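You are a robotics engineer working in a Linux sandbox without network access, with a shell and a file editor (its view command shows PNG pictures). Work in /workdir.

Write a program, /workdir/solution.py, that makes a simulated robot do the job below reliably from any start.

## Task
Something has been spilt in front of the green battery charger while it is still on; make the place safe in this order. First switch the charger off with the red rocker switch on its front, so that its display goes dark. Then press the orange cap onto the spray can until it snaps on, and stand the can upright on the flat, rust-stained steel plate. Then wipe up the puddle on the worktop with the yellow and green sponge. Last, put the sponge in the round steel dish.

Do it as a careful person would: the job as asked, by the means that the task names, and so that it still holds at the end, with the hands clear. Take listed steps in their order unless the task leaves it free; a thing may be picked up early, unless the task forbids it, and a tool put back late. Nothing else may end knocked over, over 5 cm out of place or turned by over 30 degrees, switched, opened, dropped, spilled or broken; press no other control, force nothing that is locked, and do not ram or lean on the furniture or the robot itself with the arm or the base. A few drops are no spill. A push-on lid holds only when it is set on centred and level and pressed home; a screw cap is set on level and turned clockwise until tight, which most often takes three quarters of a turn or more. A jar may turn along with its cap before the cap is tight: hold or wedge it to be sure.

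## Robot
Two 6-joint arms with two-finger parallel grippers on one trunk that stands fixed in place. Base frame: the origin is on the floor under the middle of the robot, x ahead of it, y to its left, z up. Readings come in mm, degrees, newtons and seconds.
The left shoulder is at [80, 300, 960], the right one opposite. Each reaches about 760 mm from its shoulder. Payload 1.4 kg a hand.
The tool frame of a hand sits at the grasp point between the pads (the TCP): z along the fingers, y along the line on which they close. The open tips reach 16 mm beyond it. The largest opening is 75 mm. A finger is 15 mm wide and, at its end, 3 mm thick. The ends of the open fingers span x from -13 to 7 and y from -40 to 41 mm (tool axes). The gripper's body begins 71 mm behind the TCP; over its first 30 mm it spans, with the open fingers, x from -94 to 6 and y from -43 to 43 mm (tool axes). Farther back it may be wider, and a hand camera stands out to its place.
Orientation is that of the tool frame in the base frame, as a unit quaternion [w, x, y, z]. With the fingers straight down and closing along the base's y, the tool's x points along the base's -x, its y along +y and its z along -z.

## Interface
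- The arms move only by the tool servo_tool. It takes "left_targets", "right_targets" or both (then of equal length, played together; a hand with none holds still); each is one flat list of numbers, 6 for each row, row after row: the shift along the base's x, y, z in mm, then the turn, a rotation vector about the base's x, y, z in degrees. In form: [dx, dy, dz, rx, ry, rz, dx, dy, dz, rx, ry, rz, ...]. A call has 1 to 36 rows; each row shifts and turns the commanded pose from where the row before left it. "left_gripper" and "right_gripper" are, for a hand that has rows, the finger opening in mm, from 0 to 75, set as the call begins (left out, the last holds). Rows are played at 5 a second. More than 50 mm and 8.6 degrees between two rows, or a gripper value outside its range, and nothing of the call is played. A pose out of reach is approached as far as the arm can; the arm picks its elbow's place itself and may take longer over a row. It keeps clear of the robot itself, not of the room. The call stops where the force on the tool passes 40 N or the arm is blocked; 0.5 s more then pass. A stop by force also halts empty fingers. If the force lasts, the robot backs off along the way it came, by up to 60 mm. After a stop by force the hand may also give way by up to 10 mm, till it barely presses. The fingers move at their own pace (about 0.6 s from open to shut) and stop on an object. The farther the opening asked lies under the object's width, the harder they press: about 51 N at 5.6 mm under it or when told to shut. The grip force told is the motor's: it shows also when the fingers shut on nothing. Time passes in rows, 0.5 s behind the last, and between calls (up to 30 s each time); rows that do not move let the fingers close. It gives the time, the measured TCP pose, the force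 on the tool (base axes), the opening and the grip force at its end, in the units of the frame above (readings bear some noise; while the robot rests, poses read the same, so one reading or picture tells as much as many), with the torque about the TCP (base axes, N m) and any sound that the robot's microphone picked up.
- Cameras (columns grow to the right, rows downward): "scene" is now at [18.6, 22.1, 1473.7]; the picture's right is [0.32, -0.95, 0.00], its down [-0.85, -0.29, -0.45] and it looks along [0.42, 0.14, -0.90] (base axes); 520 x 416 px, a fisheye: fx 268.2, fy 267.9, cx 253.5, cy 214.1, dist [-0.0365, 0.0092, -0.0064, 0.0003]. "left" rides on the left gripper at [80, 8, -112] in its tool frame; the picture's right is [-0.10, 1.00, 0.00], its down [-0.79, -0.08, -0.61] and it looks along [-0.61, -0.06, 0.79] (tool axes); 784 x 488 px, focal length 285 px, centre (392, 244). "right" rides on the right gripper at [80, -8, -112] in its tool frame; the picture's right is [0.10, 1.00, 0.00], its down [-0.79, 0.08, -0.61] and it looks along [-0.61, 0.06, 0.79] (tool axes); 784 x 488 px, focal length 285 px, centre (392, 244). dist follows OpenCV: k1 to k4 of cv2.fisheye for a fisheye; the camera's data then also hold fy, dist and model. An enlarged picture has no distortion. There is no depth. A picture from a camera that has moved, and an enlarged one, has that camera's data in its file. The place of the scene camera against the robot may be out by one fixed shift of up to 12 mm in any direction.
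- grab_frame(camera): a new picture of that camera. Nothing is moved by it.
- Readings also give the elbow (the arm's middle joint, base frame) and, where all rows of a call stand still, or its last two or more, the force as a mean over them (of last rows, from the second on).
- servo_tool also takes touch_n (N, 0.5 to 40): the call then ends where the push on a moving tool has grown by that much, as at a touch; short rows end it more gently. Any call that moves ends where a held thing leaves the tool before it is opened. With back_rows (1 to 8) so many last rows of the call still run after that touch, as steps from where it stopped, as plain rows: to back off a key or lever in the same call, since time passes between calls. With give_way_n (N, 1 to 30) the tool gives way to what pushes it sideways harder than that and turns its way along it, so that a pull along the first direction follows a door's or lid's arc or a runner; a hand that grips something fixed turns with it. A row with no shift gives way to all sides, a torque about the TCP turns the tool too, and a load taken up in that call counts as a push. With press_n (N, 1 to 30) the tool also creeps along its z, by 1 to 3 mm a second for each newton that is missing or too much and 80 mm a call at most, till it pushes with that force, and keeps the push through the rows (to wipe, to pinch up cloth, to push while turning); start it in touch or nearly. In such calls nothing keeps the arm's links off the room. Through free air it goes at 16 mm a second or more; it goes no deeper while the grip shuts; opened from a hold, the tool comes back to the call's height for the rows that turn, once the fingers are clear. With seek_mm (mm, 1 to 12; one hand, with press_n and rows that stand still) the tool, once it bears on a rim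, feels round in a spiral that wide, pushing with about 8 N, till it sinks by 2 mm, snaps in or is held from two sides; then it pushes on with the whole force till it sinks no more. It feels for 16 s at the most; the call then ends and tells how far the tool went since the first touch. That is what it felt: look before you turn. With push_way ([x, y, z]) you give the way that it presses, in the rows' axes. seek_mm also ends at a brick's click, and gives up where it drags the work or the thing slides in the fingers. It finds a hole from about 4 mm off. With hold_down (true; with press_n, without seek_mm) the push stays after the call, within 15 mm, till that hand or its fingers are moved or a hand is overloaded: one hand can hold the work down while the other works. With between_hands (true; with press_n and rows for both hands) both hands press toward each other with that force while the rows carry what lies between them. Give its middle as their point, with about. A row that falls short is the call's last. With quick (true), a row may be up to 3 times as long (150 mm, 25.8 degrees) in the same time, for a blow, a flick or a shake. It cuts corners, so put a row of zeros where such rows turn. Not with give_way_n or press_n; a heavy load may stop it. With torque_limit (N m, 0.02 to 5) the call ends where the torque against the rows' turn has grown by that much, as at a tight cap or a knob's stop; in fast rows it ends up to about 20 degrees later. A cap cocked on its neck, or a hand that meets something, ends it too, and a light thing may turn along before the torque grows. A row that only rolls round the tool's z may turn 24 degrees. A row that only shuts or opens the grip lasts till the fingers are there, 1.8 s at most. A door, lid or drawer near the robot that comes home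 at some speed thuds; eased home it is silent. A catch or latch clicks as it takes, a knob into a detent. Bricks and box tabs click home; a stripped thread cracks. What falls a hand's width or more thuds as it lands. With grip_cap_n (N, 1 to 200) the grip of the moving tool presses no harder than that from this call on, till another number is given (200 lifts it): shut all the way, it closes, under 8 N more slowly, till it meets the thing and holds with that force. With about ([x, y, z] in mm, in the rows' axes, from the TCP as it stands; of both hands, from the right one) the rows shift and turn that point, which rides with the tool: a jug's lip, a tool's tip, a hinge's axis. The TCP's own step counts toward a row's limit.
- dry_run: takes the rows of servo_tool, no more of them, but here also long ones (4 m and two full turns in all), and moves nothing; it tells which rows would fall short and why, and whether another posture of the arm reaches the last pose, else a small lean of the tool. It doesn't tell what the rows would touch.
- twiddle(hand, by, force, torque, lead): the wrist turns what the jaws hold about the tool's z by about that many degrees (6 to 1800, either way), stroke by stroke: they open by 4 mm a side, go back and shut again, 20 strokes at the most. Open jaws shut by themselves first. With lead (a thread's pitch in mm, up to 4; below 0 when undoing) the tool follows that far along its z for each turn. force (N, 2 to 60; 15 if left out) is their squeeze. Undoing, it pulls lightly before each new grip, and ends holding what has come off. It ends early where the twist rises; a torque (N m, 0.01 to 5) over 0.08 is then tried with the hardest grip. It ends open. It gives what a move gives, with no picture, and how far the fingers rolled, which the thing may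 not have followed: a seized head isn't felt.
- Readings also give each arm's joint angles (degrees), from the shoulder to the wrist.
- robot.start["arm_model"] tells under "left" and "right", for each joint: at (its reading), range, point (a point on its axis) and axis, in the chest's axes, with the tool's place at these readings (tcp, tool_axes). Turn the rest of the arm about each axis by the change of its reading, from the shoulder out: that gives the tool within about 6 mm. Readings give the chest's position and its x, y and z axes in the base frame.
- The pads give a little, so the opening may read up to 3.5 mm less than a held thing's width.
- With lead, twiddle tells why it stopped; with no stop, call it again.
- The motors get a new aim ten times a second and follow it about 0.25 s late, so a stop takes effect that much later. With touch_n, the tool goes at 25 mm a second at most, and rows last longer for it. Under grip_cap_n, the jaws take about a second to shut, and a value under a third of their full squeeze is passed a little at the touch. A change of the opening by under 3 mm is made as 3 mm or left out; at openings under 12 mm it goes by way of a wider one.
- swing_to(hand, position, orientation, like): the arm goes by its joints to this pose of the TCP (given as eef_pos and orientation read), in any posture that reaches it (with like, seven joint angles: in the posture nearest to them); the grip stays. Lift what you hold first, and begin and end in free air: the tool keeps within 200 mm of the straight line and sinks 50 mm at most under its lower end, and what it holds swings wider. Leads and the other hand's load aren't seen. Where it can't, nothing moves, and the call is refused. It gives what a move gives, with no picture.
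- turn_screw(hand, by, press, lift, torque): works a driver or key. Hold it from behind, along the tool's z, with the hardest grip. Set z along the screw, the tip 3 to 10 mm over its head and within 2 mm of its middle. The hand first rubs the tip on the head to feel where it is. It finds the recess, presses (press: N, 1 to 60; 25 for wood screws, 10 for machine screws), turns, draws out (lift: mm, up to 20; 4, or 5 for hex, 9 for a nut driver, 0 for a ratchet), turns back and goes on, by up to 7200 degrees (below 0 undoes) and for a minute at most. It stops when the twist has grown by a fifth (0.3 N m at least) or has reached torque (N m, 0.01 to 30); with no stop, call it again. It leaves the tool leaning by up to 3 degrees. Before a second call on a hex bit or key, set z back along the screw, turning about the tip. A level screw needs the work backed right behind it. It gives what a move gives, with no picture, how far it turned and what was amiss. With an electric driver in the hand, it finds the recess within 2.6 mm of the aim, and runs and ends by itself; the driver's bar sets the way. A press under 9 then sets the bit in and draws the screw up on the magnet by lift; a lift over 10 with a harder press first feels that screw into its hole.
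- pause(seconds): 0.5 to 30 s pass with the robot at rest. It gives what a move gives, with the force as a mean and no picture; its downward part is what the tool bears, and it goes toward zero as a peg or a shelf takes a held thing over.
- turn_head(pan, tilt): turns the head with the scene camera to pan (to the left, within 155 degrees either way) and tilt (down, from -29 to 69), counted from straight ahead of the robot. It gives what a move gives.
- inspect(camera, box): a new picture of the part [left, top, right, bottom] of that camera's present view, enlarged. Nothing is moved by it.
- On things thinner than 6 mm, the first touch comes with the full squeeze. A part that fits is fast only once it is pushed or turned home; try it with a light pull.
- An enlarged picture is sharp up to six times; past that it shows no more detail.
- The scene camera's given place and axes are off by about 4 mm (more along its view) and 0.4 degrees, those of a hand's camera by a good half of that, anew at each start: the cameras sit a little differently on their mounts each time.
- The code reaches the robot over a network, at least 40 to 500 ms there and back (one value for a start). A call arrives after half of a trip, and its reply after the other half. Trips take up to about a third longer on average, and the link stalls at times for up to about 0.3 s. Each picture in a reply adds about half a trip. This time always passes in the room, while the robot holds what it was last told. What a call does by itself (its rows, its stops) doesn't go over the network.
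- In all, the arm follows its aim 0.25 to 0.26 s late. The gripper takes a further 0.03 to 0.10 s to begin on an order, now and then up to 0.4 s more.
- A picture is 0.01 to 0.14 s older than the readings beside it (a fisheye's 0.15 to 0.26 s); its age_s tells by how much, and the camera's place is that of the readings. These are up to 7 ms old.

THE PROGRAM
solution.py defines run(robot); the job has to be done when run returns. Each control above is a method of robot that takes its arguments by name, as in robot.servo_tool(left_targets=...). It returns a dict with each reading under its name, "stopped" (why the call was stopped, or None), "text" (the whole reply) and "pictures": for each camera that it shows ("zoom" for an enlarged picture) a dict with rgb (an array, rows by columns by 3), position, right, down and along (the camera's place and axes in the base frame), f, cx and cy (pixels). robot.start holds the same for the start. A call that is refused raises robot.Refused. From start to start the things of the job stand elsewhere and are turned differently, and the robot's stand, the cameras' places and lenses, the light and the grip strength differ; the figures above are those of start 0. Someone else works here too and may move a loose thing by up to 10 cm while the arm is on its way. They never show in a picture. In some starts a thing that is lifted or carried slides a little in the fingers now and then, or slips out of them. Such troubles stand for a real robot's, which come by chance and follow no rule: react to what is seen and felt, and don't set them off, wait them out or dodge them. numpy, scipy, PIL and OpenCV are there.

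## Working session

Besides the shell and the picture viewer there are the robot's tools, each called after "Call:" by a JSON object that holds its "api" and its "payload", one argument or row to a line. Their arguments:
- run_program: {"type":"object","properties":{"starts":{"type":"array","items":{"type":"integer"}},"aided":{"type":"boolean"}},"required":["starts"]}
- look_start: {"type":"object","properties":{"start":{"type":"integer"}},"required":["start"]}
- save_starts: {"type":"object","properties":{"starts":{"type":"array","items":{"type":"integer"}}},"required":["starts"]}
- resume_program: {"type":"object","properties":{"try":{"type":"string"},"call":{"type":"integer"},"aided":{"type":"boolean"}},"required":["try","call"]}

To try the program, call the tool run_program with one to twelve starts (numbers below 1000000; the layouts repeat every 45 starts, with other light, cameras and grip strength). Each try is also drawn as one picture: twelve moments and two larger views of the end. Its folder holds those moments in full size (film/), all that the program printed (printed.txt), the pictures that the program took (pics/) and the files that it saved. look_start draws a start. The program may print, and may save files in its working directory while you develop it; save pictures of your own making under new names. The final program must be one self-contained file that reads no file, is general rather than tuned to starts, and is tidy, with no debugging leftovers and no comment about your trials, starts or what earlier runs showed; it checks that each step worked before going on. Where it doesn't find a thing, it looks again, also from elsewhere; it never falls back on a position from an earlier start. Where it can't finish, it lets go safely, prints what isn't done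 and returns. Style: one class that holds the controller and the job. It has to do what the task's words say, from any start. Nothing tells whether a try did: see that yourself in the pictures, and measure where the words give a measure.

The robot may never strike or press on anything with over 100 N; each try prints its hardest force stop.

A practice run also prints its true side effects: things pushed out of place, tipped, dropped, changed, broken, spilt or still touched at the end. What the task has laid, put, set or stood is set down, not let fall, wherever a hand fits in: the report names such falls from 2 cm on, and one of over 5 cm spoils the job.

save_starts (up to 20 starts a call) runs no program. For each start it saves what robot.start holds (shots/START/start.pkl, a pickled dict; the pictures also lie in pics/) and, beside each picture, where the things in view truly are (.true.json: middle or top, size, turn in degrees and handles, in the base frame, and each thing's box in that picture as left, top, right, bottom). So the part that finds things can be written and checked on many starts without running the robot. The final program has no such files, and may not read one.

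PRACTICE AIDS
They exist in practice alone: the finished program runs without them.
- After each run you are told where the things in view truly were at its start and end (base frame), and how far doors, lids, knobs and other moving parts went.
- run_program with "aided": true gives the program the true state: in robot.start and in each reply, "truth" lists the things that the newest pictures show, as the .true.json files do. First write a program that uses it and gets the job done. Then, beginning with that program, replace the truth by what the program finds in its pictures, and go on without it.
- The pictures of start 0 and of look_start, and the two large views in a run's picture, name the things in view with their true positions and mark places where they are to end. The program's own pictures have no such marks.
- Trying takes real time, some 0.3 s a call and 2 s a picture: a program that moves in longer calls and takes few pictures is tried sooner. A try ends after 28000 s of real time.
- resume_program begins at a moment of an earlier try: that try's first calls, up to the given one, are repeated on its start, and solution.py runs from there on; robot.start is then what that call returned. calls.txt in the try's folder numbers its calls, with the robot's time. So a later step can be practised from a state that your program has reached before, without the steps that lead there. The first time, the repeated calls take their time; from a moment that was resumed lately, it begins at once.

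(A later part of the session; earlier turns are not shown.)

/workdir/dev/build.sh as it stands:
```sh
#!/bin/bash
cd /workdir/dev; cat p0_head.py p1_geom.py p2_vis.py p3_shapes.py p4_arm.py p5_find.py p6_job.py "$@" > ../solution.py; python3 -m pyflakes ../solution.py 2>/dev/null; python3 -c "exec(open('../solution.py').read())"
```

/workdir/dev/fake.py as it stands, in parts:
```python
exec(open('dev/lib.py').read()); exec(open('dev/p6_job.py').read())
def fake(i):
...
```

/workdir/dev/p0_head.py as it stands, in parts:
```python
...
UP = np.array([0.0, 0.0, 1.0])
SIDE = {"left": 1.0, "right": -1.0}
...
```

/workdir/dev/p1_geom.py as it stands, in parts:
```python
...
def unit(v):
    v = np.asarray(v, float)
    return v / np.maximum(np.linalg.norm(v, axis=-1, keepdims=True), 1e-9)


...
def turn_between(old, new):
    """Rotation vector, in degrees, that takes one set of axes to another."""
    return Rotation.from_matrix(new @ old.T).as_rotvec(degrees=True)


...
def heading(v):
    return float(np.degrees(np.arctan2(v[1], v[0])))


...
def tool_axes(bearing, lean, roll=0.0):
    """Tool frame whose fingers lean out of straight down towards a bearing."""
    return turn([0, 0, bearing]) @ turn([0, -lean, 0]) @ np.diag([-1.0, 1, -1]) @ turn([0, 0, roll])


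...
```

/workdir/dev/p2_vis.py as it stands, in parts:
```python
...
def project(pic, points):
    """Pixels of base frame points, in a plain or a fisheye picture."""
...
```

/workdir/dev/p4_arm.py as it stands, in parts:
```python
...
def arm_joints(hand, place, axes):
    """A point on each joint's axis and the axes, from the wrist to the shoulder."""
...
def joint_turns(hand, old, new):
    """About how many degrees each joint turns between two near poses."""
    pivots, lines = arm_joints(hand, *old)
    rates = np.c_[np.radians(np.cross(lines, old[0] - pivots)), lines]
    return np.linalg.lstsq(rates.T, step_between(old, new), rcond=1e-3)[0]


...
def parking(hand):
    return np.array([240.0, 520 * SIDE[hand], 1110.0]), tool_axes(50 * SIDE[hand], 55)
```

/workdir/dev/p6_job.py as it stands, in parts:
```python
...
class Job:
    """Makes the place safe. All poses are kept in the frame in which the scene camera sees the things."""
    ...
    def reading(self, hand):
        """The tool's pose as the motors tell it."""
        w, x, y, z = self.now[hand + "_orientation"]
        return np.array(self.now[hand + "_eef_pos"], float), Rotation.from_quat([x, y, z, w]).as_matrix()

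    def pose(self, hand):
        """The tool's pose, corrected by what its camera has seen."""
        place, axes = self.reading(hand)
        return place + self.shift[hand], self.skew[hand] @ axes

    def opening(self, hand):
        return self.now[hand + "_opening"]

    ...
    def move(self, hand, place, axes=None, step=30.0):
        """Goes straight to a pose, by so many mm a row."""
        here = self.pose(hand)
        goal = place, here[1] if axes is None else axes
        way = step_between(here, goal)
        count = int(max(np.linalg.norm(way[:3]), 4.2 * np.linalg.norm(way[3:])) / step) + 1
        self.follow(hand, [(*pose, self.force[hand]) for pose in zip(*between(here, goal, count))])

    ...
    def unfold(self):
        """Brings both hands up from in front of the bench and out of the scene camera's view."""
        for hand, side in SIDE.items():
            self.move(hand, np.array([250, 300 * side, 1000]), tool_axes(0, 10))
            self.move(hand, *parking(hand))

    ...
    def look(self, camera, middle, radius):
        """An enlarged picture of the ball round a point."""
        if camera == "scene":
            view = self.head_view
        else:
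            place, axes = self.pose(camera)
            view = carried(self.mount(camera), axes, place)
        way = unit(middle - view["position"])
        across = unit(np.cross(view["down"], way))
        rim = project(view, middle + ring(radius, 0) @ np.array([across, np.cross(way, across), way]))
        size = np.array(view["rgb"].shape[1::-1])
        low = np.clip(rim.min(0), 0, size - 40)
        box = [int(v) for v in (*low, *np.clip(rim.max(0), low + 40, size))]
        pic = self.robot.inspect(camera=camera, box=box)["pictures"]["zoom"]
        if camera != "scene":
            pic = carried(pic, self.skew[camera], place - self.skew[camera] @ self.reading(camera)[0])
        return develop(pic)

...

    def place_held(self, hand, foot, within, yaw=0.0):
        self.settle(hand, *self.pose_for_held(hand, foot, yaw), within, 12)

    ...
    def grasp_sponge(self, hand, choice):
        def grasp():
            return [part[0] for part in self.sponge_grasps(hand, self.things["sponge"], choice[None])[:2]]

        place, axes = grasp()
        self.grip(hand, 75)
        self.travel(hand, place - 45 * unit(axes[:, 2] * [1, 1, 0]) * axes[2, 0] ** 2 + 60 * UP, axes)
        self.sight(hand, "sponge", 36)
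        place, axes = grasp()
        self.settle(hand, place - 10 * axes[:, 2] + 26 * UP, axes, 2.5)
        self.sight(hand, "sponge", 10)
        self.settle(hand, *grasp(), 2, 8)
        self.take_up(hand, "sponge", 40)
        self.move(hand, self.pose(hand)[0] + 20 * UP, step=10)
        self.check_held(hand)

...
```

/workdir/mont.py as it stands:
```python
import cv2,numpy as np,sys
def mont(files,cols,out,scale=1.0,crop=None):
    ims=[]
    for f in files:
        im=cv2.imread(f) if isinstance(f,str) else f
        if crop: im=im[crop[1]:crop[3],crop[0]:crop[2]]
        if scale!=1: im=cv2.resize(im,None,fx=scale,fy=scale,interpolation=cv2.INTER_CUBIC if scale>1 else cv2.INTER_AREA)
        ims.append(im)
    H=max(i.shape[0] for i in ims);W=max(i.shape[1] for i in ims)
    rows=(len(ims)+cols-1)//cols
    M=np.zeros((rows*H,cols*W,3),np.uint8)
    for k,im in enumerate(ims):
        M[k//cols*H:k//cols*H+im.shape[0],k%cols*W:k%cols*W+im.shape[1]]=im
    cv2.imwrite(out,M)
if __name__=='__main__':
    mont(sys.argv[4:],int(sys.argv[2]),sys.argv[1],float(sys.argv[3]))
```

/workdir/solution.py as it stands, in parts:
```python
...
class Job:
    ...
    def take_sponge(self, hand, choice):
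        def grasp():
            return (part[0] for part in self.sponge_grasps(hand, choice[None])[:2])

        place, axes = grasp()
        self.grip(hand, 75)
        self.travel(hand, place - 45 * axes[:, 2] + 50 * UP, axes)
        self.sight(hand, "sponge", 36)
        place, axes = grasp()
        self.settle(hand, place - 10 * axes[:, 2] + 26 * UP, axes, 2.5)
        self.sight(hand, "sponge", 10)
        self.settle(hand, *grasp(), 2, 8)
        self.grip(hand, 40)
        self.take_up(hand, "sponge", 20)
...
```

```bash
cd /workdir; python3 - <<'E'
p='dev/p6_job.py'; s=open(p).read()
s=s.replace("place - 45 * unit(axes[:, 2] * [1, 1, 0]) * axes[2, 0] ** 2 + 60 * UP","place - 45 * axes[:, 2] + 50 * UP")
open(p,'w').write(s)
E
cat > dev/dbg.py <<'E'

import pickle, time, traceback, sys
np.set_printoptions(precision=1, suppress=True, linewidth=200)
_fit = fit
LOG = []
FITS = []
def fit(pic, outline, place, axes, shifts, slack):
    out = _fit(pic, outline, place, axes, shifts, slack)
    FITS.append((outline, place, axes, out))
    return out
def say(*a):
    LOG.append(' '.join(' '.join(str(x) for x in a).split()).replace('[ ', '[').replace(' ]', ']'))
def bare(pic):
    return {k: v for k, v in pic.items() if k in ('rgb','position','right','down','along','f','cx','cy')}
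def caller():
    names = [f.name for f in traceback.extract_stack() if f.name not in ('servo','follow','move','settle','caller','attempt','run','place_held','measure','<module>')]
    return '/'.join(names[-2:])
class Dbg(Job):
    count = 0
    def servo(self, hand, rows, **o):
        try: super().servo(hand, rows, **o)
        finally:
            p, a = self.pose(hand); w = np.sum(rows, 0)
            say(f"t{self.now['time']:.0f} {caller()} n{len(rows)} {w[:3]} > {p} op{self.opening(hand):.0f} g{self.now[hand+'_grip_force']:.0f}", self.now['stopped'] or '', self.now.get('heard', ''), *[l for l in self.now['text'].split('\n') if not l.startswith(('left', 'right', 'chest', 'time', 'head', 'heard', 'stop'))])
    def measure(self, pic, name, place, axes, *a, **k):
        try:
            return super().measure(pic, name, place, axes, *a, **k)
        finally:
            ol, p0, a0, (p, ax, sh) = FITS[-1]
            im = pic['rgb'][..., ::-1].copy()
            for P, N, c in ol(pic, p, ax):
                for u in project(pic, P): cv2.circle(im, (int(u[0]*16), int(u[1]*16)), 14, (0, 255, 0), -1, cv2.LINE_AA, 4)
            Dbg.count += 1; tag = f'fit{Dbg.count:02d}_{name.replace(" ", "")}'
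            cv2.imwrite(tag + '.jpg', im[::-1, ::-1])
            pickle.dump((bare(pic), name, place, axes, a, k), open(tag + '.pkl', 'wb'))
            h = 126 * ('can' in name)
            say(f'  {tag} {caller()} d {p+h*ax[:,2]-place-h*axes[:,2]} rot {turn_between(axes,ax)} share {sh:.2f}')
    def register(self, hand, *a, **k):
        super().register(hand, *a, **k)
        LOG[-1] += ' '.join(f' shift {self.shift[hand]} skew {turn_between(np.eye(3), self.skew[hand])}'.split(' ')).replace('  ', ' ')
    def look(self, camera, middle, radius):
        self.last = super().look(camera, middle, radius)
        if camera == 'scene':
            Dbg.count += 1; tag = f'sc{Dbg.count:02d}'
            pickle.dump(bare(self.last), open(tag + '.pkl', 'wb')); self.tag = tag
        return self.last
    def survey(self, *a, **k):
        try: return super().survey(*a, **k)
        finally: say('SURVEY', self.tag, self.edge, *[f'{n} {p[:2]} {heading(ax[:,0]):.0f};' for n, (p, ax) in self.things.items()])
    def display_glow(self, hand):
        g = super().display_glow(hand); say('GLOW', g); return g
    def find_wet(self):
        w = super().find_wet(); say('WET', self.tag, None if w is None else (len(w), w.min(0)[:2], w.max(0)[:2]))
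        if self.puddle is None: pickle.dump(w, open('puddle.pkl', 'wb'))
        return w
    def attempt(self, action):
        def wrapped():
            try: action()
            except Exception as e:
                say('TROUBLE', action.__name__, repr(e)); raise
        say('STEP', action.__name__)
        return super().attempt(wrapped)
def flush():
    open('log.txt', 'w').write('\n'.join(LOG) + '\n')
def run(robot):
    try: Dbg(robot).run()
    finally: flush()
E
dev/build.sh dbg.py
```

```text
(no output)
```

Call:
{"api": "run_program", "payload": {
  "starts": [1,2,3]
}}

```text
start 1: the program ran to its end; ended at 263 s after 181 calls; force stops 0; side effects: none; picture: runs/020_start1/film.png
truly, at the start (base frame, mm): charger switch middle [669.0, 180.0, 979.0], turned to 12.0 degrees (shut -12.0, open 12.0); brake cleaner can middle [560.0, 242.0, 991.0], turned 26.0 degrees; steel plate middle [540.0, 380.0, 916.0], turned -1.0 degrees; sponge middle [510.0, -319.0, 926.0]; steel parts dish middle [660.0, -280.0, 931.0], turned -90.0 degrees; lid middle [550.0, 140.0, 933.0], turned -90.0 degrees; battery charger middle [750.0, 240.0, 997.0], turned -90.0 degrees; seventh drawer middle [660.0, 49.0, 757.0], slid to 0.0 (shut 0.0, open 420.0); red charger lead middle [767.0, 187.0, 921.0]; black charger lead middle [780.0, 236.0, 915.0]; socket case lid middle [621.0, 634.0, 920.0], turned to -0.0 degrees (shut 180.0, open 0.0); sixth drawer middle [660.0, 580.0, 757.0], slid to 0.0 (shut 0.0, open 420.0); eighth drawer middle [660.0, -505.0, 757.0], slid to 0.0 (shut 0.0, open 420.0); black charger clamp middle [755.0, 33.0, 919.0], turned 180.0 degrees
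truly, at the end (base frame, mm): charger switch middle [669.0, 180.0, 977.0], turned to -12.0 degrees (shut -12.0, open 12.0); brake cleaner can middle [537.0, 389.0, 1003.0], turned 42.0 degrees; steel plate middle [540.0, 380.0, 916.0], turned -2.0 degrees; sponge middle [667.0, -278.0, 940.0]; steel parts dish middle [660.0, -280.0, 931.0], turned -90.0 degrees; lid middle [537.0, 389.0, 1075.0], turned -86.0 degrees; socket case lid middle [621.0, 634.0, 920.0], turned to -0.0 degrees (shut 180.0, open 0.0)
truly, parts that move: charger switch turns from -12 (shut) to 12 (open) degrees: 12 at the start, -12 to 12 on the way, -12 at the end; seventh drawer slides from 0 (shut) to 420 (open) mm: 0 at the start, 0 to 0 on the way, 0 at the end; socket case lid turns from 180 (shut) to 0 (open) degrees: -0 at the start, -0 to -0 on the way, -0 at the end; sixth drawer slides from 0 (shut) to 420 (open) mm: 0 at the start, 0 to 0 on the way, 0 at the end; eighth drawer slides from 0 (shut) to 420 (open) mm: 0 at the start, 0 to 0 on the way, 0 at the end; nail slides from 0 (shut) to 32 (open) mm: 0 at the start, 0 to 0 on the way, 0 at the end; test button slides from 0 (shut) to 2 (open) mm: -0 at the start, -0 to -0 on the way, -0 at the end; light button slides from 0 (shut) to 2 (open) mm: -0 at the start, -0 to -0 on the way, -0 at the end
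Trouble: the display is still lit.
The job is done.

start 2: the program ran to its end; ended at 245 s after 157 calls; force stops 0; side effects: none; picture: runs/020_start2/film.png
truly, at the start (base frame, mm): charger switch middle [719.0, 180.0, 979.0], turned to 12.0 degrees (shut -12.0, open 12.0); brake cleaner can middle [656.0, 230.0, 991.0], turned -66.0 degrees; steel plate middle [620.0, 365.0, 916.0], turned 0.0 degrees; sponge middle [565.0, -226.0, 926.0]; steel parts dish middle [642.0, -363.0, 931.0], turned 170.0 degrees; lid middle [600.0, 140.0, 933.0], turned -90.0 degrees; eighth drawer middle [710.0, -505.0, 757.0], slid to 0.0 (shut 0.0, open 420.0); battery charger middle [800.0, 240.0, 997.0], turned -90.0 degrees; seventh drawer middle [710.0, 49.0, 757.0], slid to 0.0 (shut 0.0, open 420.0); socket case lid middle [671.0, 634.0, 920.0], turned to -0.0 degrees (shut 180.0, open 0.0); sixth drawer middle [710.0, 580.0, 757.0], slid to 0.0 (shut 0.0, open 420.0); red charger lead middle [817.0, 187.0, 921.0]; black charger lead middle [830.0, 236.0, 915.0]
truly, at the end (base frame, mm): charger switch middle [719.0, 180.0, 977.0], turned to -12.0 degrees (shut -12.0, open 12.0); brake cleaner can middle [630.0, 369.0, 1003.0], turned -54.0 degrees; steel plate middle [620.0, 365.0, 916.0], turned 0.0 degrees; sponge middle [649.0, -367.0, 940.0]; steel parts dish middle [642.0, -363.0, 931.0], turned 170.0 degrees; lid middle [630.0, 369.0, 1075.0], turned -70.0 degrees
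truly, parts that move: charger switch turns from -12 (shut) to 12 (open) degrees: 12 at the start, -12 to 12 on the way, -12 at the end; eighth drawer slides from 0 (shut) to 420 (open) mm: 0 at the start, 0 to 0 on the way, 0 at the end; seventh drawer slides from 0 (shut) to 420 (open) mm: 0 at the start, 0 to 0 on the way, 0 at the end; socket case lid turns from 180 (shut) to 0 (open) degrees: -0 at the start, -0 to -0 on the way, -0 at the end; sixth drawer slides from 0 (shut) to 420 (open) mm: 0 at the start, 0 to 0 on the way, 0 at the end; nail slides from 0 (shut) to 32 (open) mm: 0 at the start, 0 to 0 on the way, 0 at the end; test button slides from 0 (shut) to 2 (open) mm: -0 at the start, -0 to -0 on the way, -0 at the end; air switch turns from -12 (shut) to 12 (open) degrees: -12 at the start, -12 to -12 on the way, -12 at the end
The job is done.

start 3: the program ran to its end; ended at 323 s after 228 calls; force stops 0; side effects: none; picture: runs/020_start3/film.png
truly, at the start (base frame, mm): charger switch middle [719.0, 180.0, 979.0], turned to 12.0 degrees (shut -12.0, open 12.0); brake cleaner can middle [649.0, 251.0, 991.0], turned -175.0 degrees; steel plate middle [620.0, 365.0, 916.0], turned 0.0 degrees; sponge middle [546.0, -320.0, 926.0]; steel parts dish middle [687.0, -293.0, 931.0], turned -90.0 degrees; lid middle [600.0, 140.0, 933.0], turned -90.0 degrees; eighth drawer middle [710.0, -505.0, 757.0], slid to 0.0 (shut 0.0, open 420.0); battery charger middle [800.0, 240.0, 997.0], turned -90.0 degrees; seventh drawer middle [710.0, 49.0, 757.0], slid to 0.0 (shut 0.0, open 420.0); socket case lid middle [671.0, 634.0, 920.0], turned to -0.0 degrees (shut 180.0, open 0.0); red charger lead middle [817.0, 187.0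, 921.0]; black charger lead middle [830.0, 236.0, 915.0]; sixth drawer middle [710.0, 580.0, 757.0], slid to 0.0 (shut 0.0, open 420.0)
truly, at the end (base frame, mm): charger switch middle [719.0, 180.0, 977.0], turned to -12.0 degrees (shut -12.0, open 12.0); brake cleaner can middle [624.0, 367.0, 1003.0], turned -164.0 degrees; steel plate middle [620.0, 365.0, 916.0], turned 0.0 degrees; sponge middle [694.0, -298.0, 940.0]; steel parts dish middle [687.0, -293.0, 931.0], turned -90.0 degrees; lid middle [624.0, 367.0, 1075.0], turned -70.0 degrees
truly, parts that move: charger switch turns from -12 (shut) to 12 (open) degrees: 12 at the start, -12 to 12 on the way, -12 at the end; eighth drawer slides from 0 (shut) to 420 (open) mm: 0 at the start, 0 to 0 on the way, 0 at the end; seventh drawer slides from 0 (shut) to 420 (open) mm: 0 at the start, 0 to 0 on the way, 0 at the end; socket case lid turns from 180 (shut) to 0 (open) degrees: -0 at the start, -0 to -0 on the way, -0 at the end; sixth drawer slides from 0 (shut) to 420 (open) mm: 0 at the start, 0 to 0 on the way, 0 at the end; nail slides from 0 (shut) to 32 (open) mm: 0 at the start, 0 to 0 on the way, 0 at the end; test button slides from 0 (shut) to 2 (open) mm: -0 at the start, -0 to -0 on the way, -0 at the end
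Trouble: the display is still lit.
Trouble: the left hand does not get to its place.
The job is done.
```

```bash
cd /workdir; cut -c1-170 runs/020_start3/log.txt | grep -v "settle" | head -150
```

```text
STEP unfold
t2 wrapped/unfold n7 [-147.1 -0.8 109.5] > [248.8 299.6 999.7] op75 g0
t4 wrapped/unfold n10 [-4. 222.4 113.1] > [240.5 521.3 1109.8] op75 g0
t6 wrapped/unfold n7 [-151.8 0.4 114.8] > [249. -300.1 998.7] op75 g0
t9 wrapped/unfold n10 [-4. -222.4 113.1] > [241.4 -518.3 1111.5] op75 g0
STEP switch_off
SURVEY sc03 514.0 can [657.5 252.1] 0; cap [606.6 139.7] 0; charger [810.3 240.4] -1; plate [633.1 370.9] -0; sponge [548.7 -326.] 85; dish [694.5 -302.5] 0;
t16 press_rocker/grip n5 [0. 0. 0.] > [240.7 522.1 1110.3] op0 g44
t20 press_rocker/travel n18 [358.6 -364.1 -84.5] > [599.2 162.2 1030.5] op0 g44
fit05_rocker press_rocker/sight d [-2. 4.4 -11.6] rot [1.9 -0.5 -1.1] share 1.00 shift [ 2. -4.4 11.6] skew [0. 0. 0.]
t22 switch_off/press_rocker n5 [54.1 15.5 -35.] > [652.7 169.9 1006.8] op0 g44
fit06_rocker press_rocker/sight d [3.2 1.5 1.5] rot [1.1 -0.2 -4.1] share 0.91 shift [-1.3 -5.8 10.2] skew [0. 0. 0.]
t24 switch_off/press_rocker n4 [41.1 10.8 -26.6] > [692.8 178.2 981.1] op0 g44
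t30 press_rocker/press n28 [18.8 -0.4 -0.1] > [706. 178.9 984.9] op0 g44
t30 switch_off/press_rocker n1 [-20.6 -4.8 0.2] > [694.4 173.9 966.5] op0 g44
t32 switch_off/press_rocker n4 [-78.4 -9.6 45.4] > [617.9 163.6 1018.] op0 g44
t36 display_glow/travel n18 [-324.5 407.3 78.1] > [289.1 568.5 1099.5] op0 g44
t39 display_glow/grip n5 [0. 0. 0.] > [289.4 568.4 1099.6] op75 g0
fit07_charger display_glow/display_glow d [15.5 -50.9 -19.1] rot [-0.1 2.6 7.6] share 0.39
GLOW 0.21892647445201874
TROUBLE switch_off RuntimeError('the display is still lit')
STEP regroup
t41 regroup/grip n5 [0. 0. 0.] > [289.4 568.4 1099.6] op75 g0
t43 park/travel n9 [-51.9 -53.9 7.7] > [239.6 519.7 1110.8] op75 g0
t45 regroup/grip n5 [0. 0. 0.] > [241. -519.6 1112.1] op75 g0
STEP switch_off
SURVEY sc10 514.0 can [657.5 252.2] 0; cap [606.5 139.7] 0; charger [810.4 240.3] -1; plate [633.1 370.9] -0; sponge [548.6 -325.8] 85; dish [694.5 -301.] 0;
t51 press_rocker/grip n5 [0. 0. 0.] > [240.6 524.9 1099.8] op0 g44
t56 press_rocker/travel n18 [361.7 -365.7 -69.6] > [600.8 160.8 1032.1] op0 g44
fit12_rocker press_rocker/sight d [-2.2 4.2 -11.2] rot [2.7 -1.5 -0.4] share 1.00 shift [ 2.2 -4.2 11.2] skew [0. 0. 0.]
t57 switch_off/press_rocker n5 [53.8 15.6 -34.6] > [654. 169.3 1006.7] op0 g44
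fit13_rocker press_rocker/sight d [3.6 1.5 1.4] rot [1. -0.2 -3.7] share 0.96 shift [-1.3 -5.8 9.8] skew [0. 0. 0.]
t59 switch_off/press_rocker n4 [41.4 11.1 -26.6] > [693.5 176.5 981.8] op0 g45
t60 switch_off/press_rocker n1 [-0.9 1. -7.6] > [694.6 176.9 979.2] op0 g44
t66 press_rocker/press n28 [20. -0.7 4.8] > [710.6 174.3 961.7] op0 g44 click
t67 switch_off/press_rocker n1 [-24.8 1.4 24.5] > [691.2 181.7 989.4] op0 g44
t68 switch_off/press_rocker n3 [-71.6 -13.4 39.2] > [622.4 164.7 1036.9] op0 g44
t72 display_glow/travel n18 [-329.1 406.5 62.9] > [288.4 571.7 1101.2] op0 g44
t74 display_glow/grip n5 [0. 0. 0.] > [288.4 571.3 1101.1] op75 g0
fit14_charger display_glow/display_glow d [33.3 -63.3 -23.] rot [-0.8 1.7 1.3] share 0.34
GLOW 0.0
t77 park/travel n9 [-51.9 -53.9 7.7] > [236.8 520.9 1109.5] op75 g0
STEP cap_can
SURVEY sc17 514.0 can [657.5 252.2] 0; cap [606.5 139.7] 0; charger [810.4 240.2] -1; plate [633.1 370.9] -0; sponge [548.6 -325.8] 85; dish [694.5 -301.] 0;
t83 take_cap/grip n5 [0. 0. 0.] > [237. 520.8 1109.4] op75 g0
t87 take_cap/travel n16 [284. -357.4 -132.6] > [516.3 165.5 972.9] op75 g0
fit18_cap take_cap/sight d [-1.2 0. -5.9] rot [2.4 2.2 -0.1] share 0.97 shift [-2.6 -3. 11.1] skew [-2.4 -2.2 0. ]
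t88 cap_can/take_cap n4 [40.1 -11.4 -33.4] > [558.4 154.6 945.5] op75 g0
t89 cap_can/take_cap n1 [3.9 -3.1 2.] > [561.4 151.5 946.4] op75 g0
fit19_cap take_cap/sight d [-1. 0.9 0.8] rot [0.2 0.2 1.8] share 0.86 shift [-1.8 -3.9 10.1] skew [-2.5 -2.4 -0. ]
t91 cap_can/take_cap n5 [41.4 -8.6 -7.3] > [605.3 139.6 940.9] op75 g0
t92 cap_can/take_cap n1 [1.2 0.1 -1.9] > [606. 138.2 939.7] op75 g0
fit20_cap take_cap/sight d [1.5 1.2 -0.] rot [0.1 0.2 0.7] share 0.86 shift [-3.4 -5. 10.1] skew [-2.6 -2.6 -0. ]
t93 cap_can/take_cap n1 [4.8 3.8 1.8] > [607.8 141.8 940.7] op75 g0
t93 cap_can/take_cap n1 [-4. -3.2 -4.2] > [606.5 140.4 938.6] op75 g0
t95 take_up/grip n5 [0. 0. 0.] > [606.6 140.5 938.7] op64 g58
t96 cap_can/take_cap n3 [0. -0.8 35.] > [604.7 140.7 956.] op64 g58
fit21_cap take_cap/check_held d [1. 4.1 -0.2] rot [0.1 0.3 0.3] share 0.87
t99 cap_can/take_cap n9 [-0.5 1.2 147.4] > [604. 142.4 1117.3] op64 g58
t102 cap_can/snap_cap n10 [4.3 116. 4.6] > [611.2 255.3 1113.4] op64 g57
t102 cap_can/snap_cap n1 [0.7 -6.8 3.5] > [611.7 252.2 1114.6] op64 g57
fit22_cap align_cap/check_held d [0.1 -0.7 -0.2] rot [-0.3 0.4 -0.1] share 0.78
fit23_can snap_cap/align_cap d [-6.2 -5.2 2.7] rot [-0.9 -1.2 -0.] share 1.00 shift [ 4.4 -1.  8.4] skew [-1.7 -1.4 0. ]
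t104 cap_can/snap_cap n4 [39.7 -4.2 -11.8] > [655.8 252. 1110.4] op64 g58
t105 cap_can/snap_cap n1 [0.9 -2.7 -1.3] > [655.4 248.8 1110.6] op64 g58
t106 cap_can/snap_cap n1 [1.2 -1.3 -1.5] > [657.2 246.4 1109.3] op64 g58
t106 cap_can/snap_cap n1 [-4.2 5.4 2.4] > [657. 250.9 1100.6] op64 g58
t107 cap_can/snap_cap n1 [-1.1 -1.9 13.4] > [656.2 249.1 1117.4] op64 g58
t108 cap_can/snap_cap n1 [1.4 -1.3 -13.1] > [657.5 248.3 1101.1] op64 g57
TROUBLE cap_can RuntimeError('the left hand does not get to its place')
STEP regroup
t109 park/travel n2 [0.2 -0.3 19.4] > [655. 248.3 1134.9] op64 g58
t113 park/travel n17 [-420. 272.2 -0.] > [237.9 523.1 1131.6] op64 g58
t114 park/travel n1 [3.7 -1.7 -18.9] > [240.5 519.2 1108.7] op64 g58
t115 regroup/grip n5 [0. 0. 0.] > [240.9 -520.5 1112.7] op75 g0
STEP cap_can
SURVEY sc26 514.0 can [657.5 252.1] 0; charger [810.4 240.2] -1; plate [633.1 370.9] -0; sponge [548.6 -325.8] 85; dish [694.5 -301.] 0;
t123 cap_can/travel n16 [375.6 -267. 13.9] > [610.7 254.4 1116.8] op64 g57
fit27_cap align_cap/check_held d [-0.4 -0.1 0.1] rot [-0.3 -0.7 -0.2] share 0.81
fit28_can snap_cap/align_cap d [-6.4 3.2 -10.5] rot [1.7 1.2 -0.3] share 0.99 shift [ 4.5 -0.4 9.6] skew [-1.7 -1.2 0. ]
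t125 cap_can/snap_cap n4 [40.9 -1.5 -18.1] > [656.1 251.2 1110.1] op64 g57
t125 cap_can/snap_cap n1 [2.2 -2. -6.] > [657.9 249.7 1107.8] op64 g57
fit29_cap align_cap/check_held d [-0.8 0.6 -0.6] rot [0.8 1.7 -0.] share 0.86
fit30_can snap_cap/align_cap d [1.3 0.6 1.6] rot [0.1 -0. -0.1] share 1.00 shift [ 3.2 -0.9 8. ] skew [-1.9 -1.1 0. ]
t127 cap_can/snap_cap n2 [-1.7 -2.1 -10.6] > [658.6 247.5 1077.5] op64 g57
t127 cap_can/snap_cap n1 [-1. 3.2 8.2] > [657.4 249. 1088.4] op64 g57
t128 cap_can/snap_cap n1 [2. -0.2 -7.8] > [656.6 249.3 1086.6] op64 g57
fit31_cap align_cap/check_held d [0.5 -0.3 0.3] rot [-0. -0.1 -0.2] share 0.65
fit32_can snap_cap/align_cap d [1.3 1.3 -0.9] rot [-0.1 0.5 0.1] share 1.00 shift [ 1.4 -2.3 8.9] skew [-1.7 -1.7 -0. ]
t129 cap_can/snap_cap n1 [2.5 3.4 -14.2] > [656.3 249.5 1083.1] op64 g57
t130 cap_can/snap_cap n1 [0.7 1.5 0.3] > [656.4 250.7 1076.6] op64 g57
t131 cap_can/snap_cap n1 [-1.2 -3. 6.8] > [658.1 249.1 1077.1] op64 g57
t131 cap_can/snap_cap n1 [-1.1 1.9 6.3] > [657. 248.4 1077.4] op64 g57
fit33_cap align_cap/check_held d [-2.3 0.8 -0.] rot [-0.1 -0. 0.] share 0.63
fit34_can snap_cap/align_cap d [-0.1 -0.4 0.9] rot [0. 0.2 0.] share 1.00 shift [ 1.5 -1.8 8. ] skew [-1.8 -1.9 -0. ]
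t132 cap_can/snap_cap n1 [4.3 -0.2 -9.3] > [658. 250.2 1082.8] op64 g57
t133 cap_can/snap_cap n1 [3.4 -4.1 -2.9] > [660.7 248.5 1077.1] op64 g57
t139 snap_cap/press n25 [-2.1 0.2 -12.7] > [660.8 247.8 1066.6] op64 g57 snap
t140 release/grip n5 [0. 0. 0.] > [660.8 247.8 1066.7] op75 g0
t143 snap_cap/release n8 [-98.2 10.7 5.4] > [564. 257.4 1066.4] op75 g0
t146 park/travel n14 [-326.2 262.6 46.2] > [236.7 518.7 1114.6] op75 g0
SURVEY sc37 514.0 charger [810.7 240.3] -1; capped can [657.5 251.7] 0; plate [633.1 370.9] -0; sponge [548.6 -325.8] 85; dish [694.5 -301.] 0;
STEP stand_can
SURVEY sc40 514.0 charger [810.5 240.2] -1; capped can [657.5 251.7] 0; plate [633.1 371.] -0; sponge [548.6 -325.8] 85; dish [694.5 -301.] 0;
t156 take_can/grip n5 [0. 0. 0.] > [236.4 518.9 1114.9] op75 g0
t159 take_can/travel n15 [322.5 -260.9 -90.] > [555.3 262.8 1024.1] op75 g0
fit41_cappedcan take_can/sight d [8.6 -3.3 2.5] rot [-2.3 -6.6 0.1] share 0.74 shift [-8.1 1.8 19. ] skew [0.5 4.7 0.1]
t161 stand_can/take_can n5 [57. -8.3 -11.2] > [602.4 255.9 1024.6] op75 g0
t162 stand_can/take_can n1 [3.4 2. -0.6] > [607.1 256.7 1029.1] op75 g0
t163 stand_can/take_can n1 [-3.7 -2.1 -7.8] > [606.6 256.1 1024.1] op75 g0
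fit42_cappedcan take_can/sight d [-0.7 0.4 7.3] rot [-0.1 -0.1 -0.1] share 0.57 shift [-7.4 1.4 11.8] skew [0.7 4.9 0.1]
t165 stand_can/take_can n6 [49. -4. 12.5] > [654.1 251. 1025.4] op75 g0
t165 stand_can/take_can n1 [5.7 2.2 1.1] > [657.4 252.5 1025.5] op75 g0
t167 take_up/grip n5 [0. 0. 0.] > [657.9 252. 1025.9] op64 g57
t168 stand_can/take_can n2 [2.6 1.9 11.9] > [658.7 254. 1026.5] op64 g58
t170 stand_can/take_can n5 [-3.5 -0.2 33.4] > [650.6 254.6 1039.9] op64 g58
t171 stand_can/take_can n3 [9.1 -2.7 19.4] > [658.9 250.8 1055.8] op64 g58
fit43_cappedcan stand_can/check_held d [2.2 1.8 9.] rot [-1. -0.9 0.] share 0.29
t174 wrapped/stand_can n11 [-28.5 120.2 1.9] > [636. 370.2 1054.] op64 g58
fit44_cappedcan stand_can/check_held d [2. 1.2 8.3] rot [-0.4 0.3 -0.] share 0.31
t175 stand_can/set_down n1 [-2.5 1.6 -11.1] > [631.6 370.8 1040.7] op64 g57
t180 set_down/press n25 [-4.4 -0.5 -19.] > [631.1 370.8 1039.2] op64 g58
t182 release/grip n5 [0. 0. 0.] > [631.2 370.6 1039.7] op75 g0
t184 set_down/release n8 [-94. -13.4 -1.1] > [542.1 357.7 1056.8] op75 g0
t187 park/travel n12 [-302. 160.4 56.3] > [239. 519.9 1111.2] op75 g0
SURVEY sc50 514.0 charger [810.5 240.3] -1; sponge [548.6 -325.8] 85; dish [694.5 -301.] 0; capped can [647.7 380.1] -0;
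STEP wipe
SURVEY sc53 514.0 charger [810.6 240.4] -1; sponge [548.8 -326.] 85; dish [694.5 -302.5] 0;
WET sc54 (1442, array([607.5, -119.5]), array([666., -49.]))
t204 grasp_sponge/grip n5 [0. 0. 0.] > [241.1 -521. 1113.4] op75 g0
t208 grasp_sponge/travel n17 [296.8 182. -103.4] > [531.1 -348.5 1015.8] op75 g0
t208 grasp_sponge/travel n2 [7.1 6.1 -5.6] > [533.5 -347.1 1014.] op75 g0
t209 grasp_sponge/travel n2 [4.8 4.7 -3.8] > [532.7 -343.1 1009.4] op75 g0
fit55_sponge grasp_sponge/sight d [-2.2 2.1 -1.2] rot [-2.9 -0.9 1.1] share 0.81 shift [ 3.8 -7.1 0.3] skew [2.9 0.9 0. ]
t211 take_sponge/grasp_sponge n4 [4.4 32.7 -42.3] > [539.6 -316.7 964.8] op75 g0
t212 take_sponge/grasp_sponge n1 [8.8 0.8 -2.3] > [547. -315.2 967.1] op75 g0
fit56_sponge grasp_sponge/sight d [1.3 0.7 0.1] rot [0.4 0. 0.2] share 0.56 shift [ 2.4 -7.5 0.1] skew [ 2.5 0.9 -0. ]
t214 take_sponge/grasp_sponge n5 [-5.4 8.8 -36.3] > [549.8 -309.7 932.4] op75 g0
t215 take_sponge/grasp_sponge n2 [1.4 -0.2 5.] > [545.9 -307.9 940.1] op75 g0
t216 take_sponge/grasp_sponge n1 [3.2 1.5 -9.6] > [552.1 -307.8 934.2] op75 g0
t216 take_sponge/grasp_sponge n1 [-1.8 -1.8 3.2] > [549.7 -307.1 934.1] op75 g0
t218 take_up/grip n5 [0. 0. 0.] > [549.3 -307.2 935.6] op41 g5
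t220 take_sponge/grasp_sponge n3 [-0. 0. 20.] > [543.2 -305.6 949.4] op41 g4
t223 wipe/take_sponge n16 [46.8 -84.1 5.6] > [591.2 -386.5 949.8] op41 g5
t224 wipe/take_sponge n1 [9.9 -0.7 -2.9] > [599.1 -388.9 952.1] op41 g4
t225 take_sponge/set_down n1 [-1.2 1.6 -16.3] > [603.7 -390. 945.9] op41 g4
t226 take_sponge/set_down n1 [-6.6 2.6 -7.1] > [602.8 -388.2 940.4] op41 g4
t226 take_sponge/set_down n1 [1.3 -3.2 6.3] > [601.6 -389.7 942.4] op41 g4
t227 take_sponge/set_down n1 [-1.4 4.9 -1.8] > [600.6 -387. 943.7] op41 g4
t228 take_sponge/set_down n1 [-3. -4.1 -7.8] > [600.9 -390. 942.2] op41 g4
```

View /workdir/runs/020_start3/film.png

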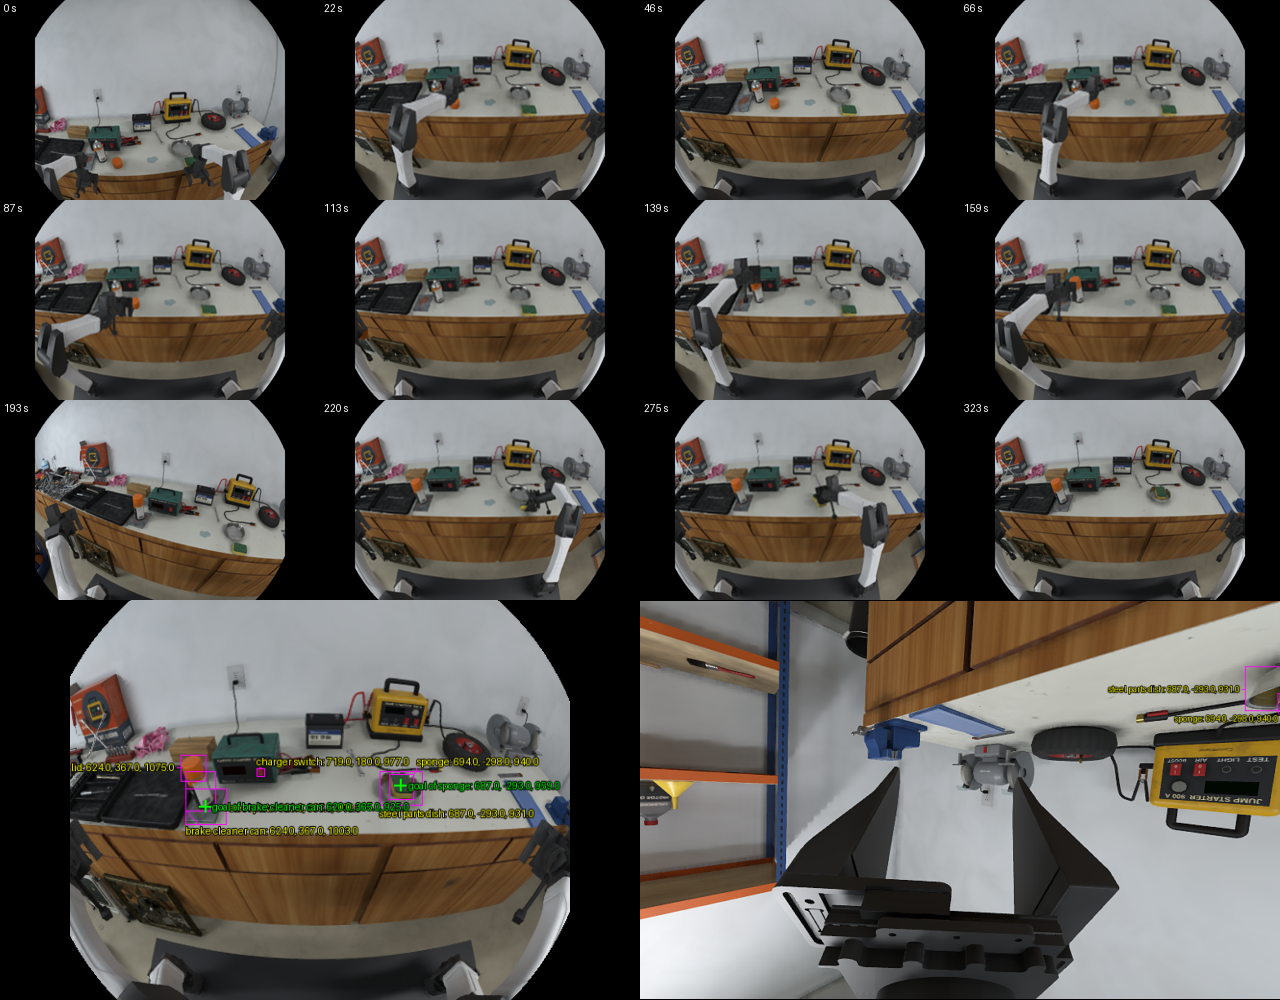

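```bash
cd /workdir; R=runs/020_start3; python3 mont.py v/m1.png 3 0.6 $R/fit07_charger.jpg $R/fit14_charger.jpg $R/fit06_rocker.jpg $R/fit41_cappedcan.jpg $R/fit42_cappedcan.jpg $R/fit43_cappedcan.jpg $R/fit31_cap.jpg $R/fit33_cap.jpg $R/fit56_sponge.jpg; tail -32 $R/log.txt | cut -c1-150; grep -A8 -m1 "fit0._rocker" runs/020_start1/log.txt | cut -c1-150;  grep -h "press_rocker/press" -B1 -A1 runs/020_start[12]/log.txt | cut -c1-150
```

```text
t259 take_up/grip n5 [0. 0. 0.] > [562.5 -382.3 934.5] op41 g7
t260 take_sponge/grasp_sponge n3 [0. -0. 28.4] > [560.5 -381.6 949.1] op41 g7
t261 scrub/travel n4 [-9.8 0.5 46.5] > [551.7 -378.5 1009.2] op41 g6
t264 scrub/travel n12 [75.7 212.9 -1.1] > [627.6 -169.4 1008.] op41 g6
t266 scrub/travel n3 [-0.6 -2.5 -54.5] > [629.6 -169.6 962.6] op41 g6
t266 scrub/travel n1 [8.3 2. 1.8] > [634.2 -165.7 952.9] op41 g6
t267 scrub/travel n1 [4.9 -1.7 18.9] > [638.9 -169.1 958.4] op41 g6
t275 wipe/scrub n36 [-28.6 -11.7 -73.8] > [625.7 -157.4 936.8] op41 g8
t283 wipe/scrub n36 [11.4 65.7 1.3] > [648.8 -135.3 936.9] op41 g7
t290 wipe/scrub n33 [35.8 -42.2 72.] > [656.1 -155. 955.1] op41 g6
t291 scrub/travel n4 [-0. -0. 49.6] > [658.2 -156.4 1024.5] op41 g6
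t293 scrub/travel n4 [1.7 -79.5 5.4] > [661.6 -236.9 1017.] op41 g6
t294 scrub/travel n2 [-2.8 2.5 -22.5] > [658.2 -234.6 993.3] op41 g6
WET sc62 None
STEP stow_sponge
t295 stow_sponge/travel n2 [3. -2.7 24.7] > [660.4 -235.7 1034.9] op41 g6
t297 stow_sponge/travel n5 [22.7 -70. -0.2] > [682.2 -305.6 1031.] op41 g6
t298 stow_sponge/travel n2 [-0.8 1.7 -24.5] > [682.2 -304.7 989.1] op41 g6
t299 stow_sponge/set_down n4 [0. 0.1 -51.] > [686.6 -304. 957.5] op41 g7
t300 stow_sponge/set_down n2 [-5.8 1. -26.5] > [687.7 -305.6 953.4] op41 g7
t301 stow_sponge/set_down n2 [-9.3 2.6 -14.1] > [686.8 -302.9 951.1] op41 g7
t302 stow_sponge/set_down n1 [-5.9 -0.1 -9.4] > [686.1 -302.8 950.1] op41 g8
t303 stow_sponge/set_down n1 [-5.2 -0.2 -8.5] > [685.6 -303.4 948.9] op41 g7
t303 stow_sponge/set_down n1 [-4.7 0.4 -7.3] > [685.2 -302.1 947.9] op41 g8
t309 set_down/press n25 [2.4 0. -2.6] > [686.8 -303.1 947.9] op41 g8
t311 release/grip n5 [0. 0. 0.] > [684. -301.9 942.2] op75 g0
t312 set_down/release n5 [3.6 1.1 71.1] > [656. -299.9 952.3] op75 g0
t314 park/travel n8 [-109.7 -2.4 190.4] > [548.2 -303.5 1153.] op75 g0
t318 park/travel n14 [-379. -130.6 -0.9] > [170. -435.7 1148.2] op75 g0
t319 park/travel n4 [73.4 -87.9 -43.8] > [242.7 -520.8 1102.9] op75 g0
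t320 park/travel n1 [-5.1 3.6 16.3] > [239.3 -518.5 1112.6] op75 g0
SURVEY sc65 514.0 charger [810.5 240.4] -1; sponge [715.9 -313.] 177; dish [691.5 -302.5] 0;
fit05_rocker press_rocker/sight d [10.6 -0.8 -11.2] rot [-3.1 -1.9 1.5] share 1.00 shift [-10.6  0.8 11.2] skew [0. 0. 0.]
t22 switch_off/press_rocker n6 [61.3 26.4 -36.6] > [597.5 155.3 1006.2] op0 g43
fit06_rocker press_rocker/sight d [1.9 0.1 -0.] rot [-1.2 -0.2 3.8] share 1.00 shift [-12.5  0.7 11.2] skew [0. 0. 0.]
t24 switch_off/press_rocker n4 [35.5 26.9 -25.4] > [631.7 181. 982.] op0 g43
t25 switch_off/press_rocker n1 [-2.5 1. 0.9] > [631.2 180.8 973.9] op0 g43
t25 switch_off/press_rocker n1 [1.2 0.7 1.1] > [632.2 180.8 980.6] op0 g43
t32 press_rocker/press n28 [19.5 -1.5 -0.7] > [644.3 184.3 988.1] op0 g43
t33 switch_off/press_rocker n1 [-20. -6.9 -3.9] > [632.5 177.8 967.4] op0 g43
t34 switch_off/press_rocker n4 [-67.4 -38.3 53.2] > [567. 135.2 1018.9] op0 g43
t25 switch_off/press_rocker n1 [1.2 0.7 1.1] > [632.2 180.8 980.6] op0 g43
t32 press_rocker/press n28 [19.5 -1.5 -0.7] > [644.3 184.3 988.1] op0 g43
t33 switch_off/press_rocker n1 [-20. -6.9 -3.9] > [632.5 177.8 967.4] op0 g43
--
t62 switch_off/press_rocker n4 [35.1 27. -25.] > [631.5 180.7 980.4] op0 g44
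t69 press_rocker/press n28 [17.1 0.5 -1.7] > [648.8 177.5 964.5] op0 g43 click
t70 switch_off/press_rocker n1 [-24.7 0.9 20.4] > [628.6 184. 991.2] op0 g43
--
t31 switch_off/press_rocker n1 [2.3 1. 3.4] > [689.9 173.1 979.6] op0 g39
t38 press_rocker/press n28 [20.1 -0.2 -5.8] > [708.1 172.3 966.7] op0 g39 click
t38 switch_off/press_rocker n1 [-26.4 -1.3 20.5] > [686.1 173.7 990.9] op0 g38
```

View /workdir/v/m1.png

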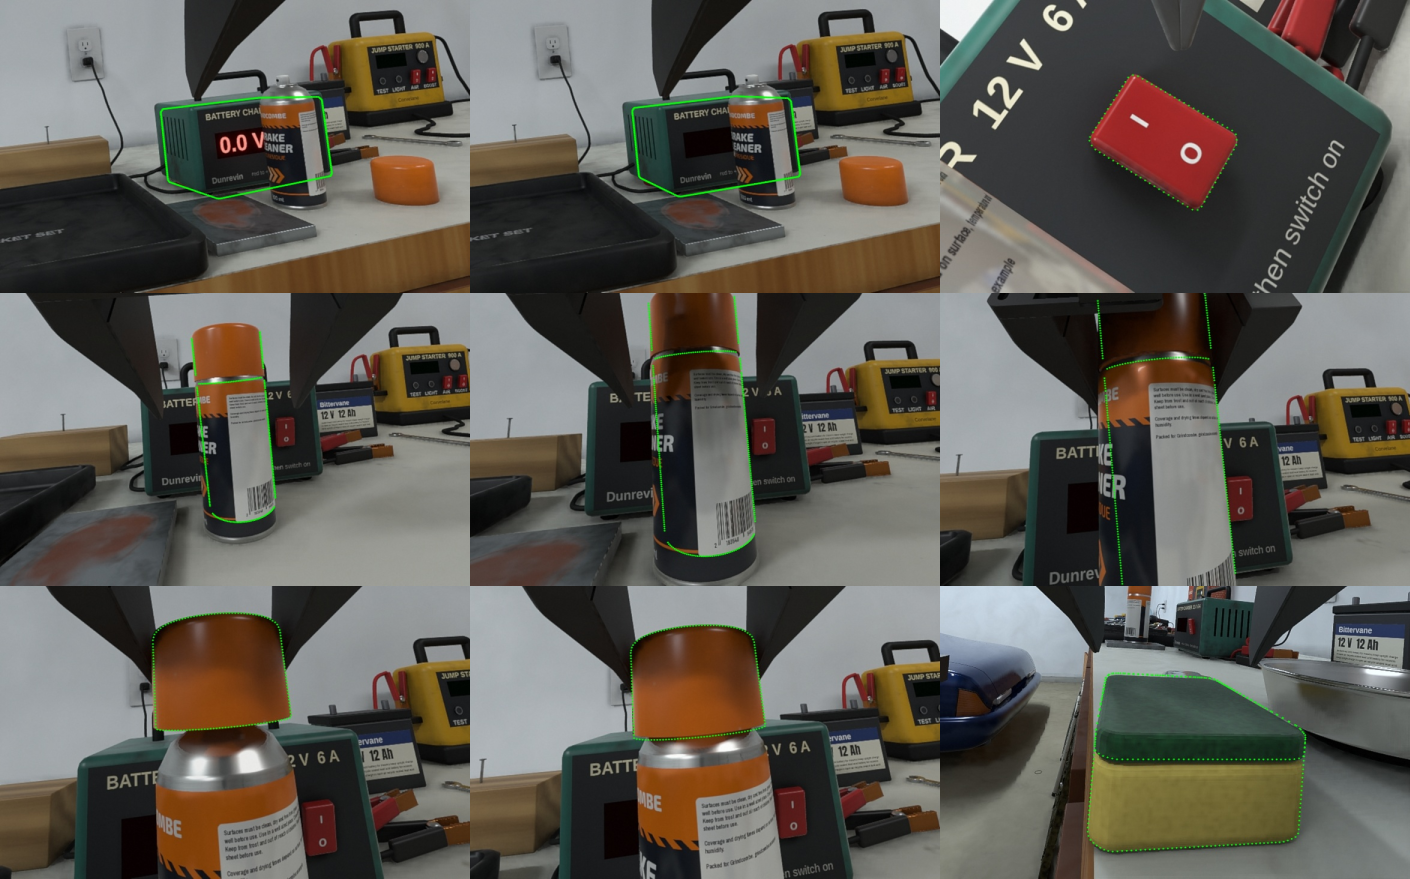

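```bash
cd /workdir; cat > dev/e7.py <<'E'
def run(robot):
    np.set_printoptions(precision=2, suppress=True, linewidth=200)
    j = Job(robot); j.unfold(); out = []
    for h in ('left', 'right'):
      for goal in ((np.array([640, 250 * SIDE[h], 1180.]), tool_axes(0, 58)), parking(h)):
        j.move(h, *goal)
        piv, lines = arm_joints(h, *j.reading(h)); rates = np.c_[np.radians(np.cross(lines, j.reading(h)[0] - piv)), lines]
        row = np.array([1, 1, 1, -1, 1, 1]) * 0.9 @ rates; L = []
        j.servo(h, [row] * 2)
        for s in (-1, 1, -1, 1):
            j.servo(h, [s * row] * 4); L.append(s * joint_turns(h, j.reading(h), j.aim[h]) * [1, 1, 1, -1, 1, 1])
        out.append(f'{np.mean(L, 0)}')
    print(*out)
E
dev/build.sh e7.py
```

```text
(no output)
```

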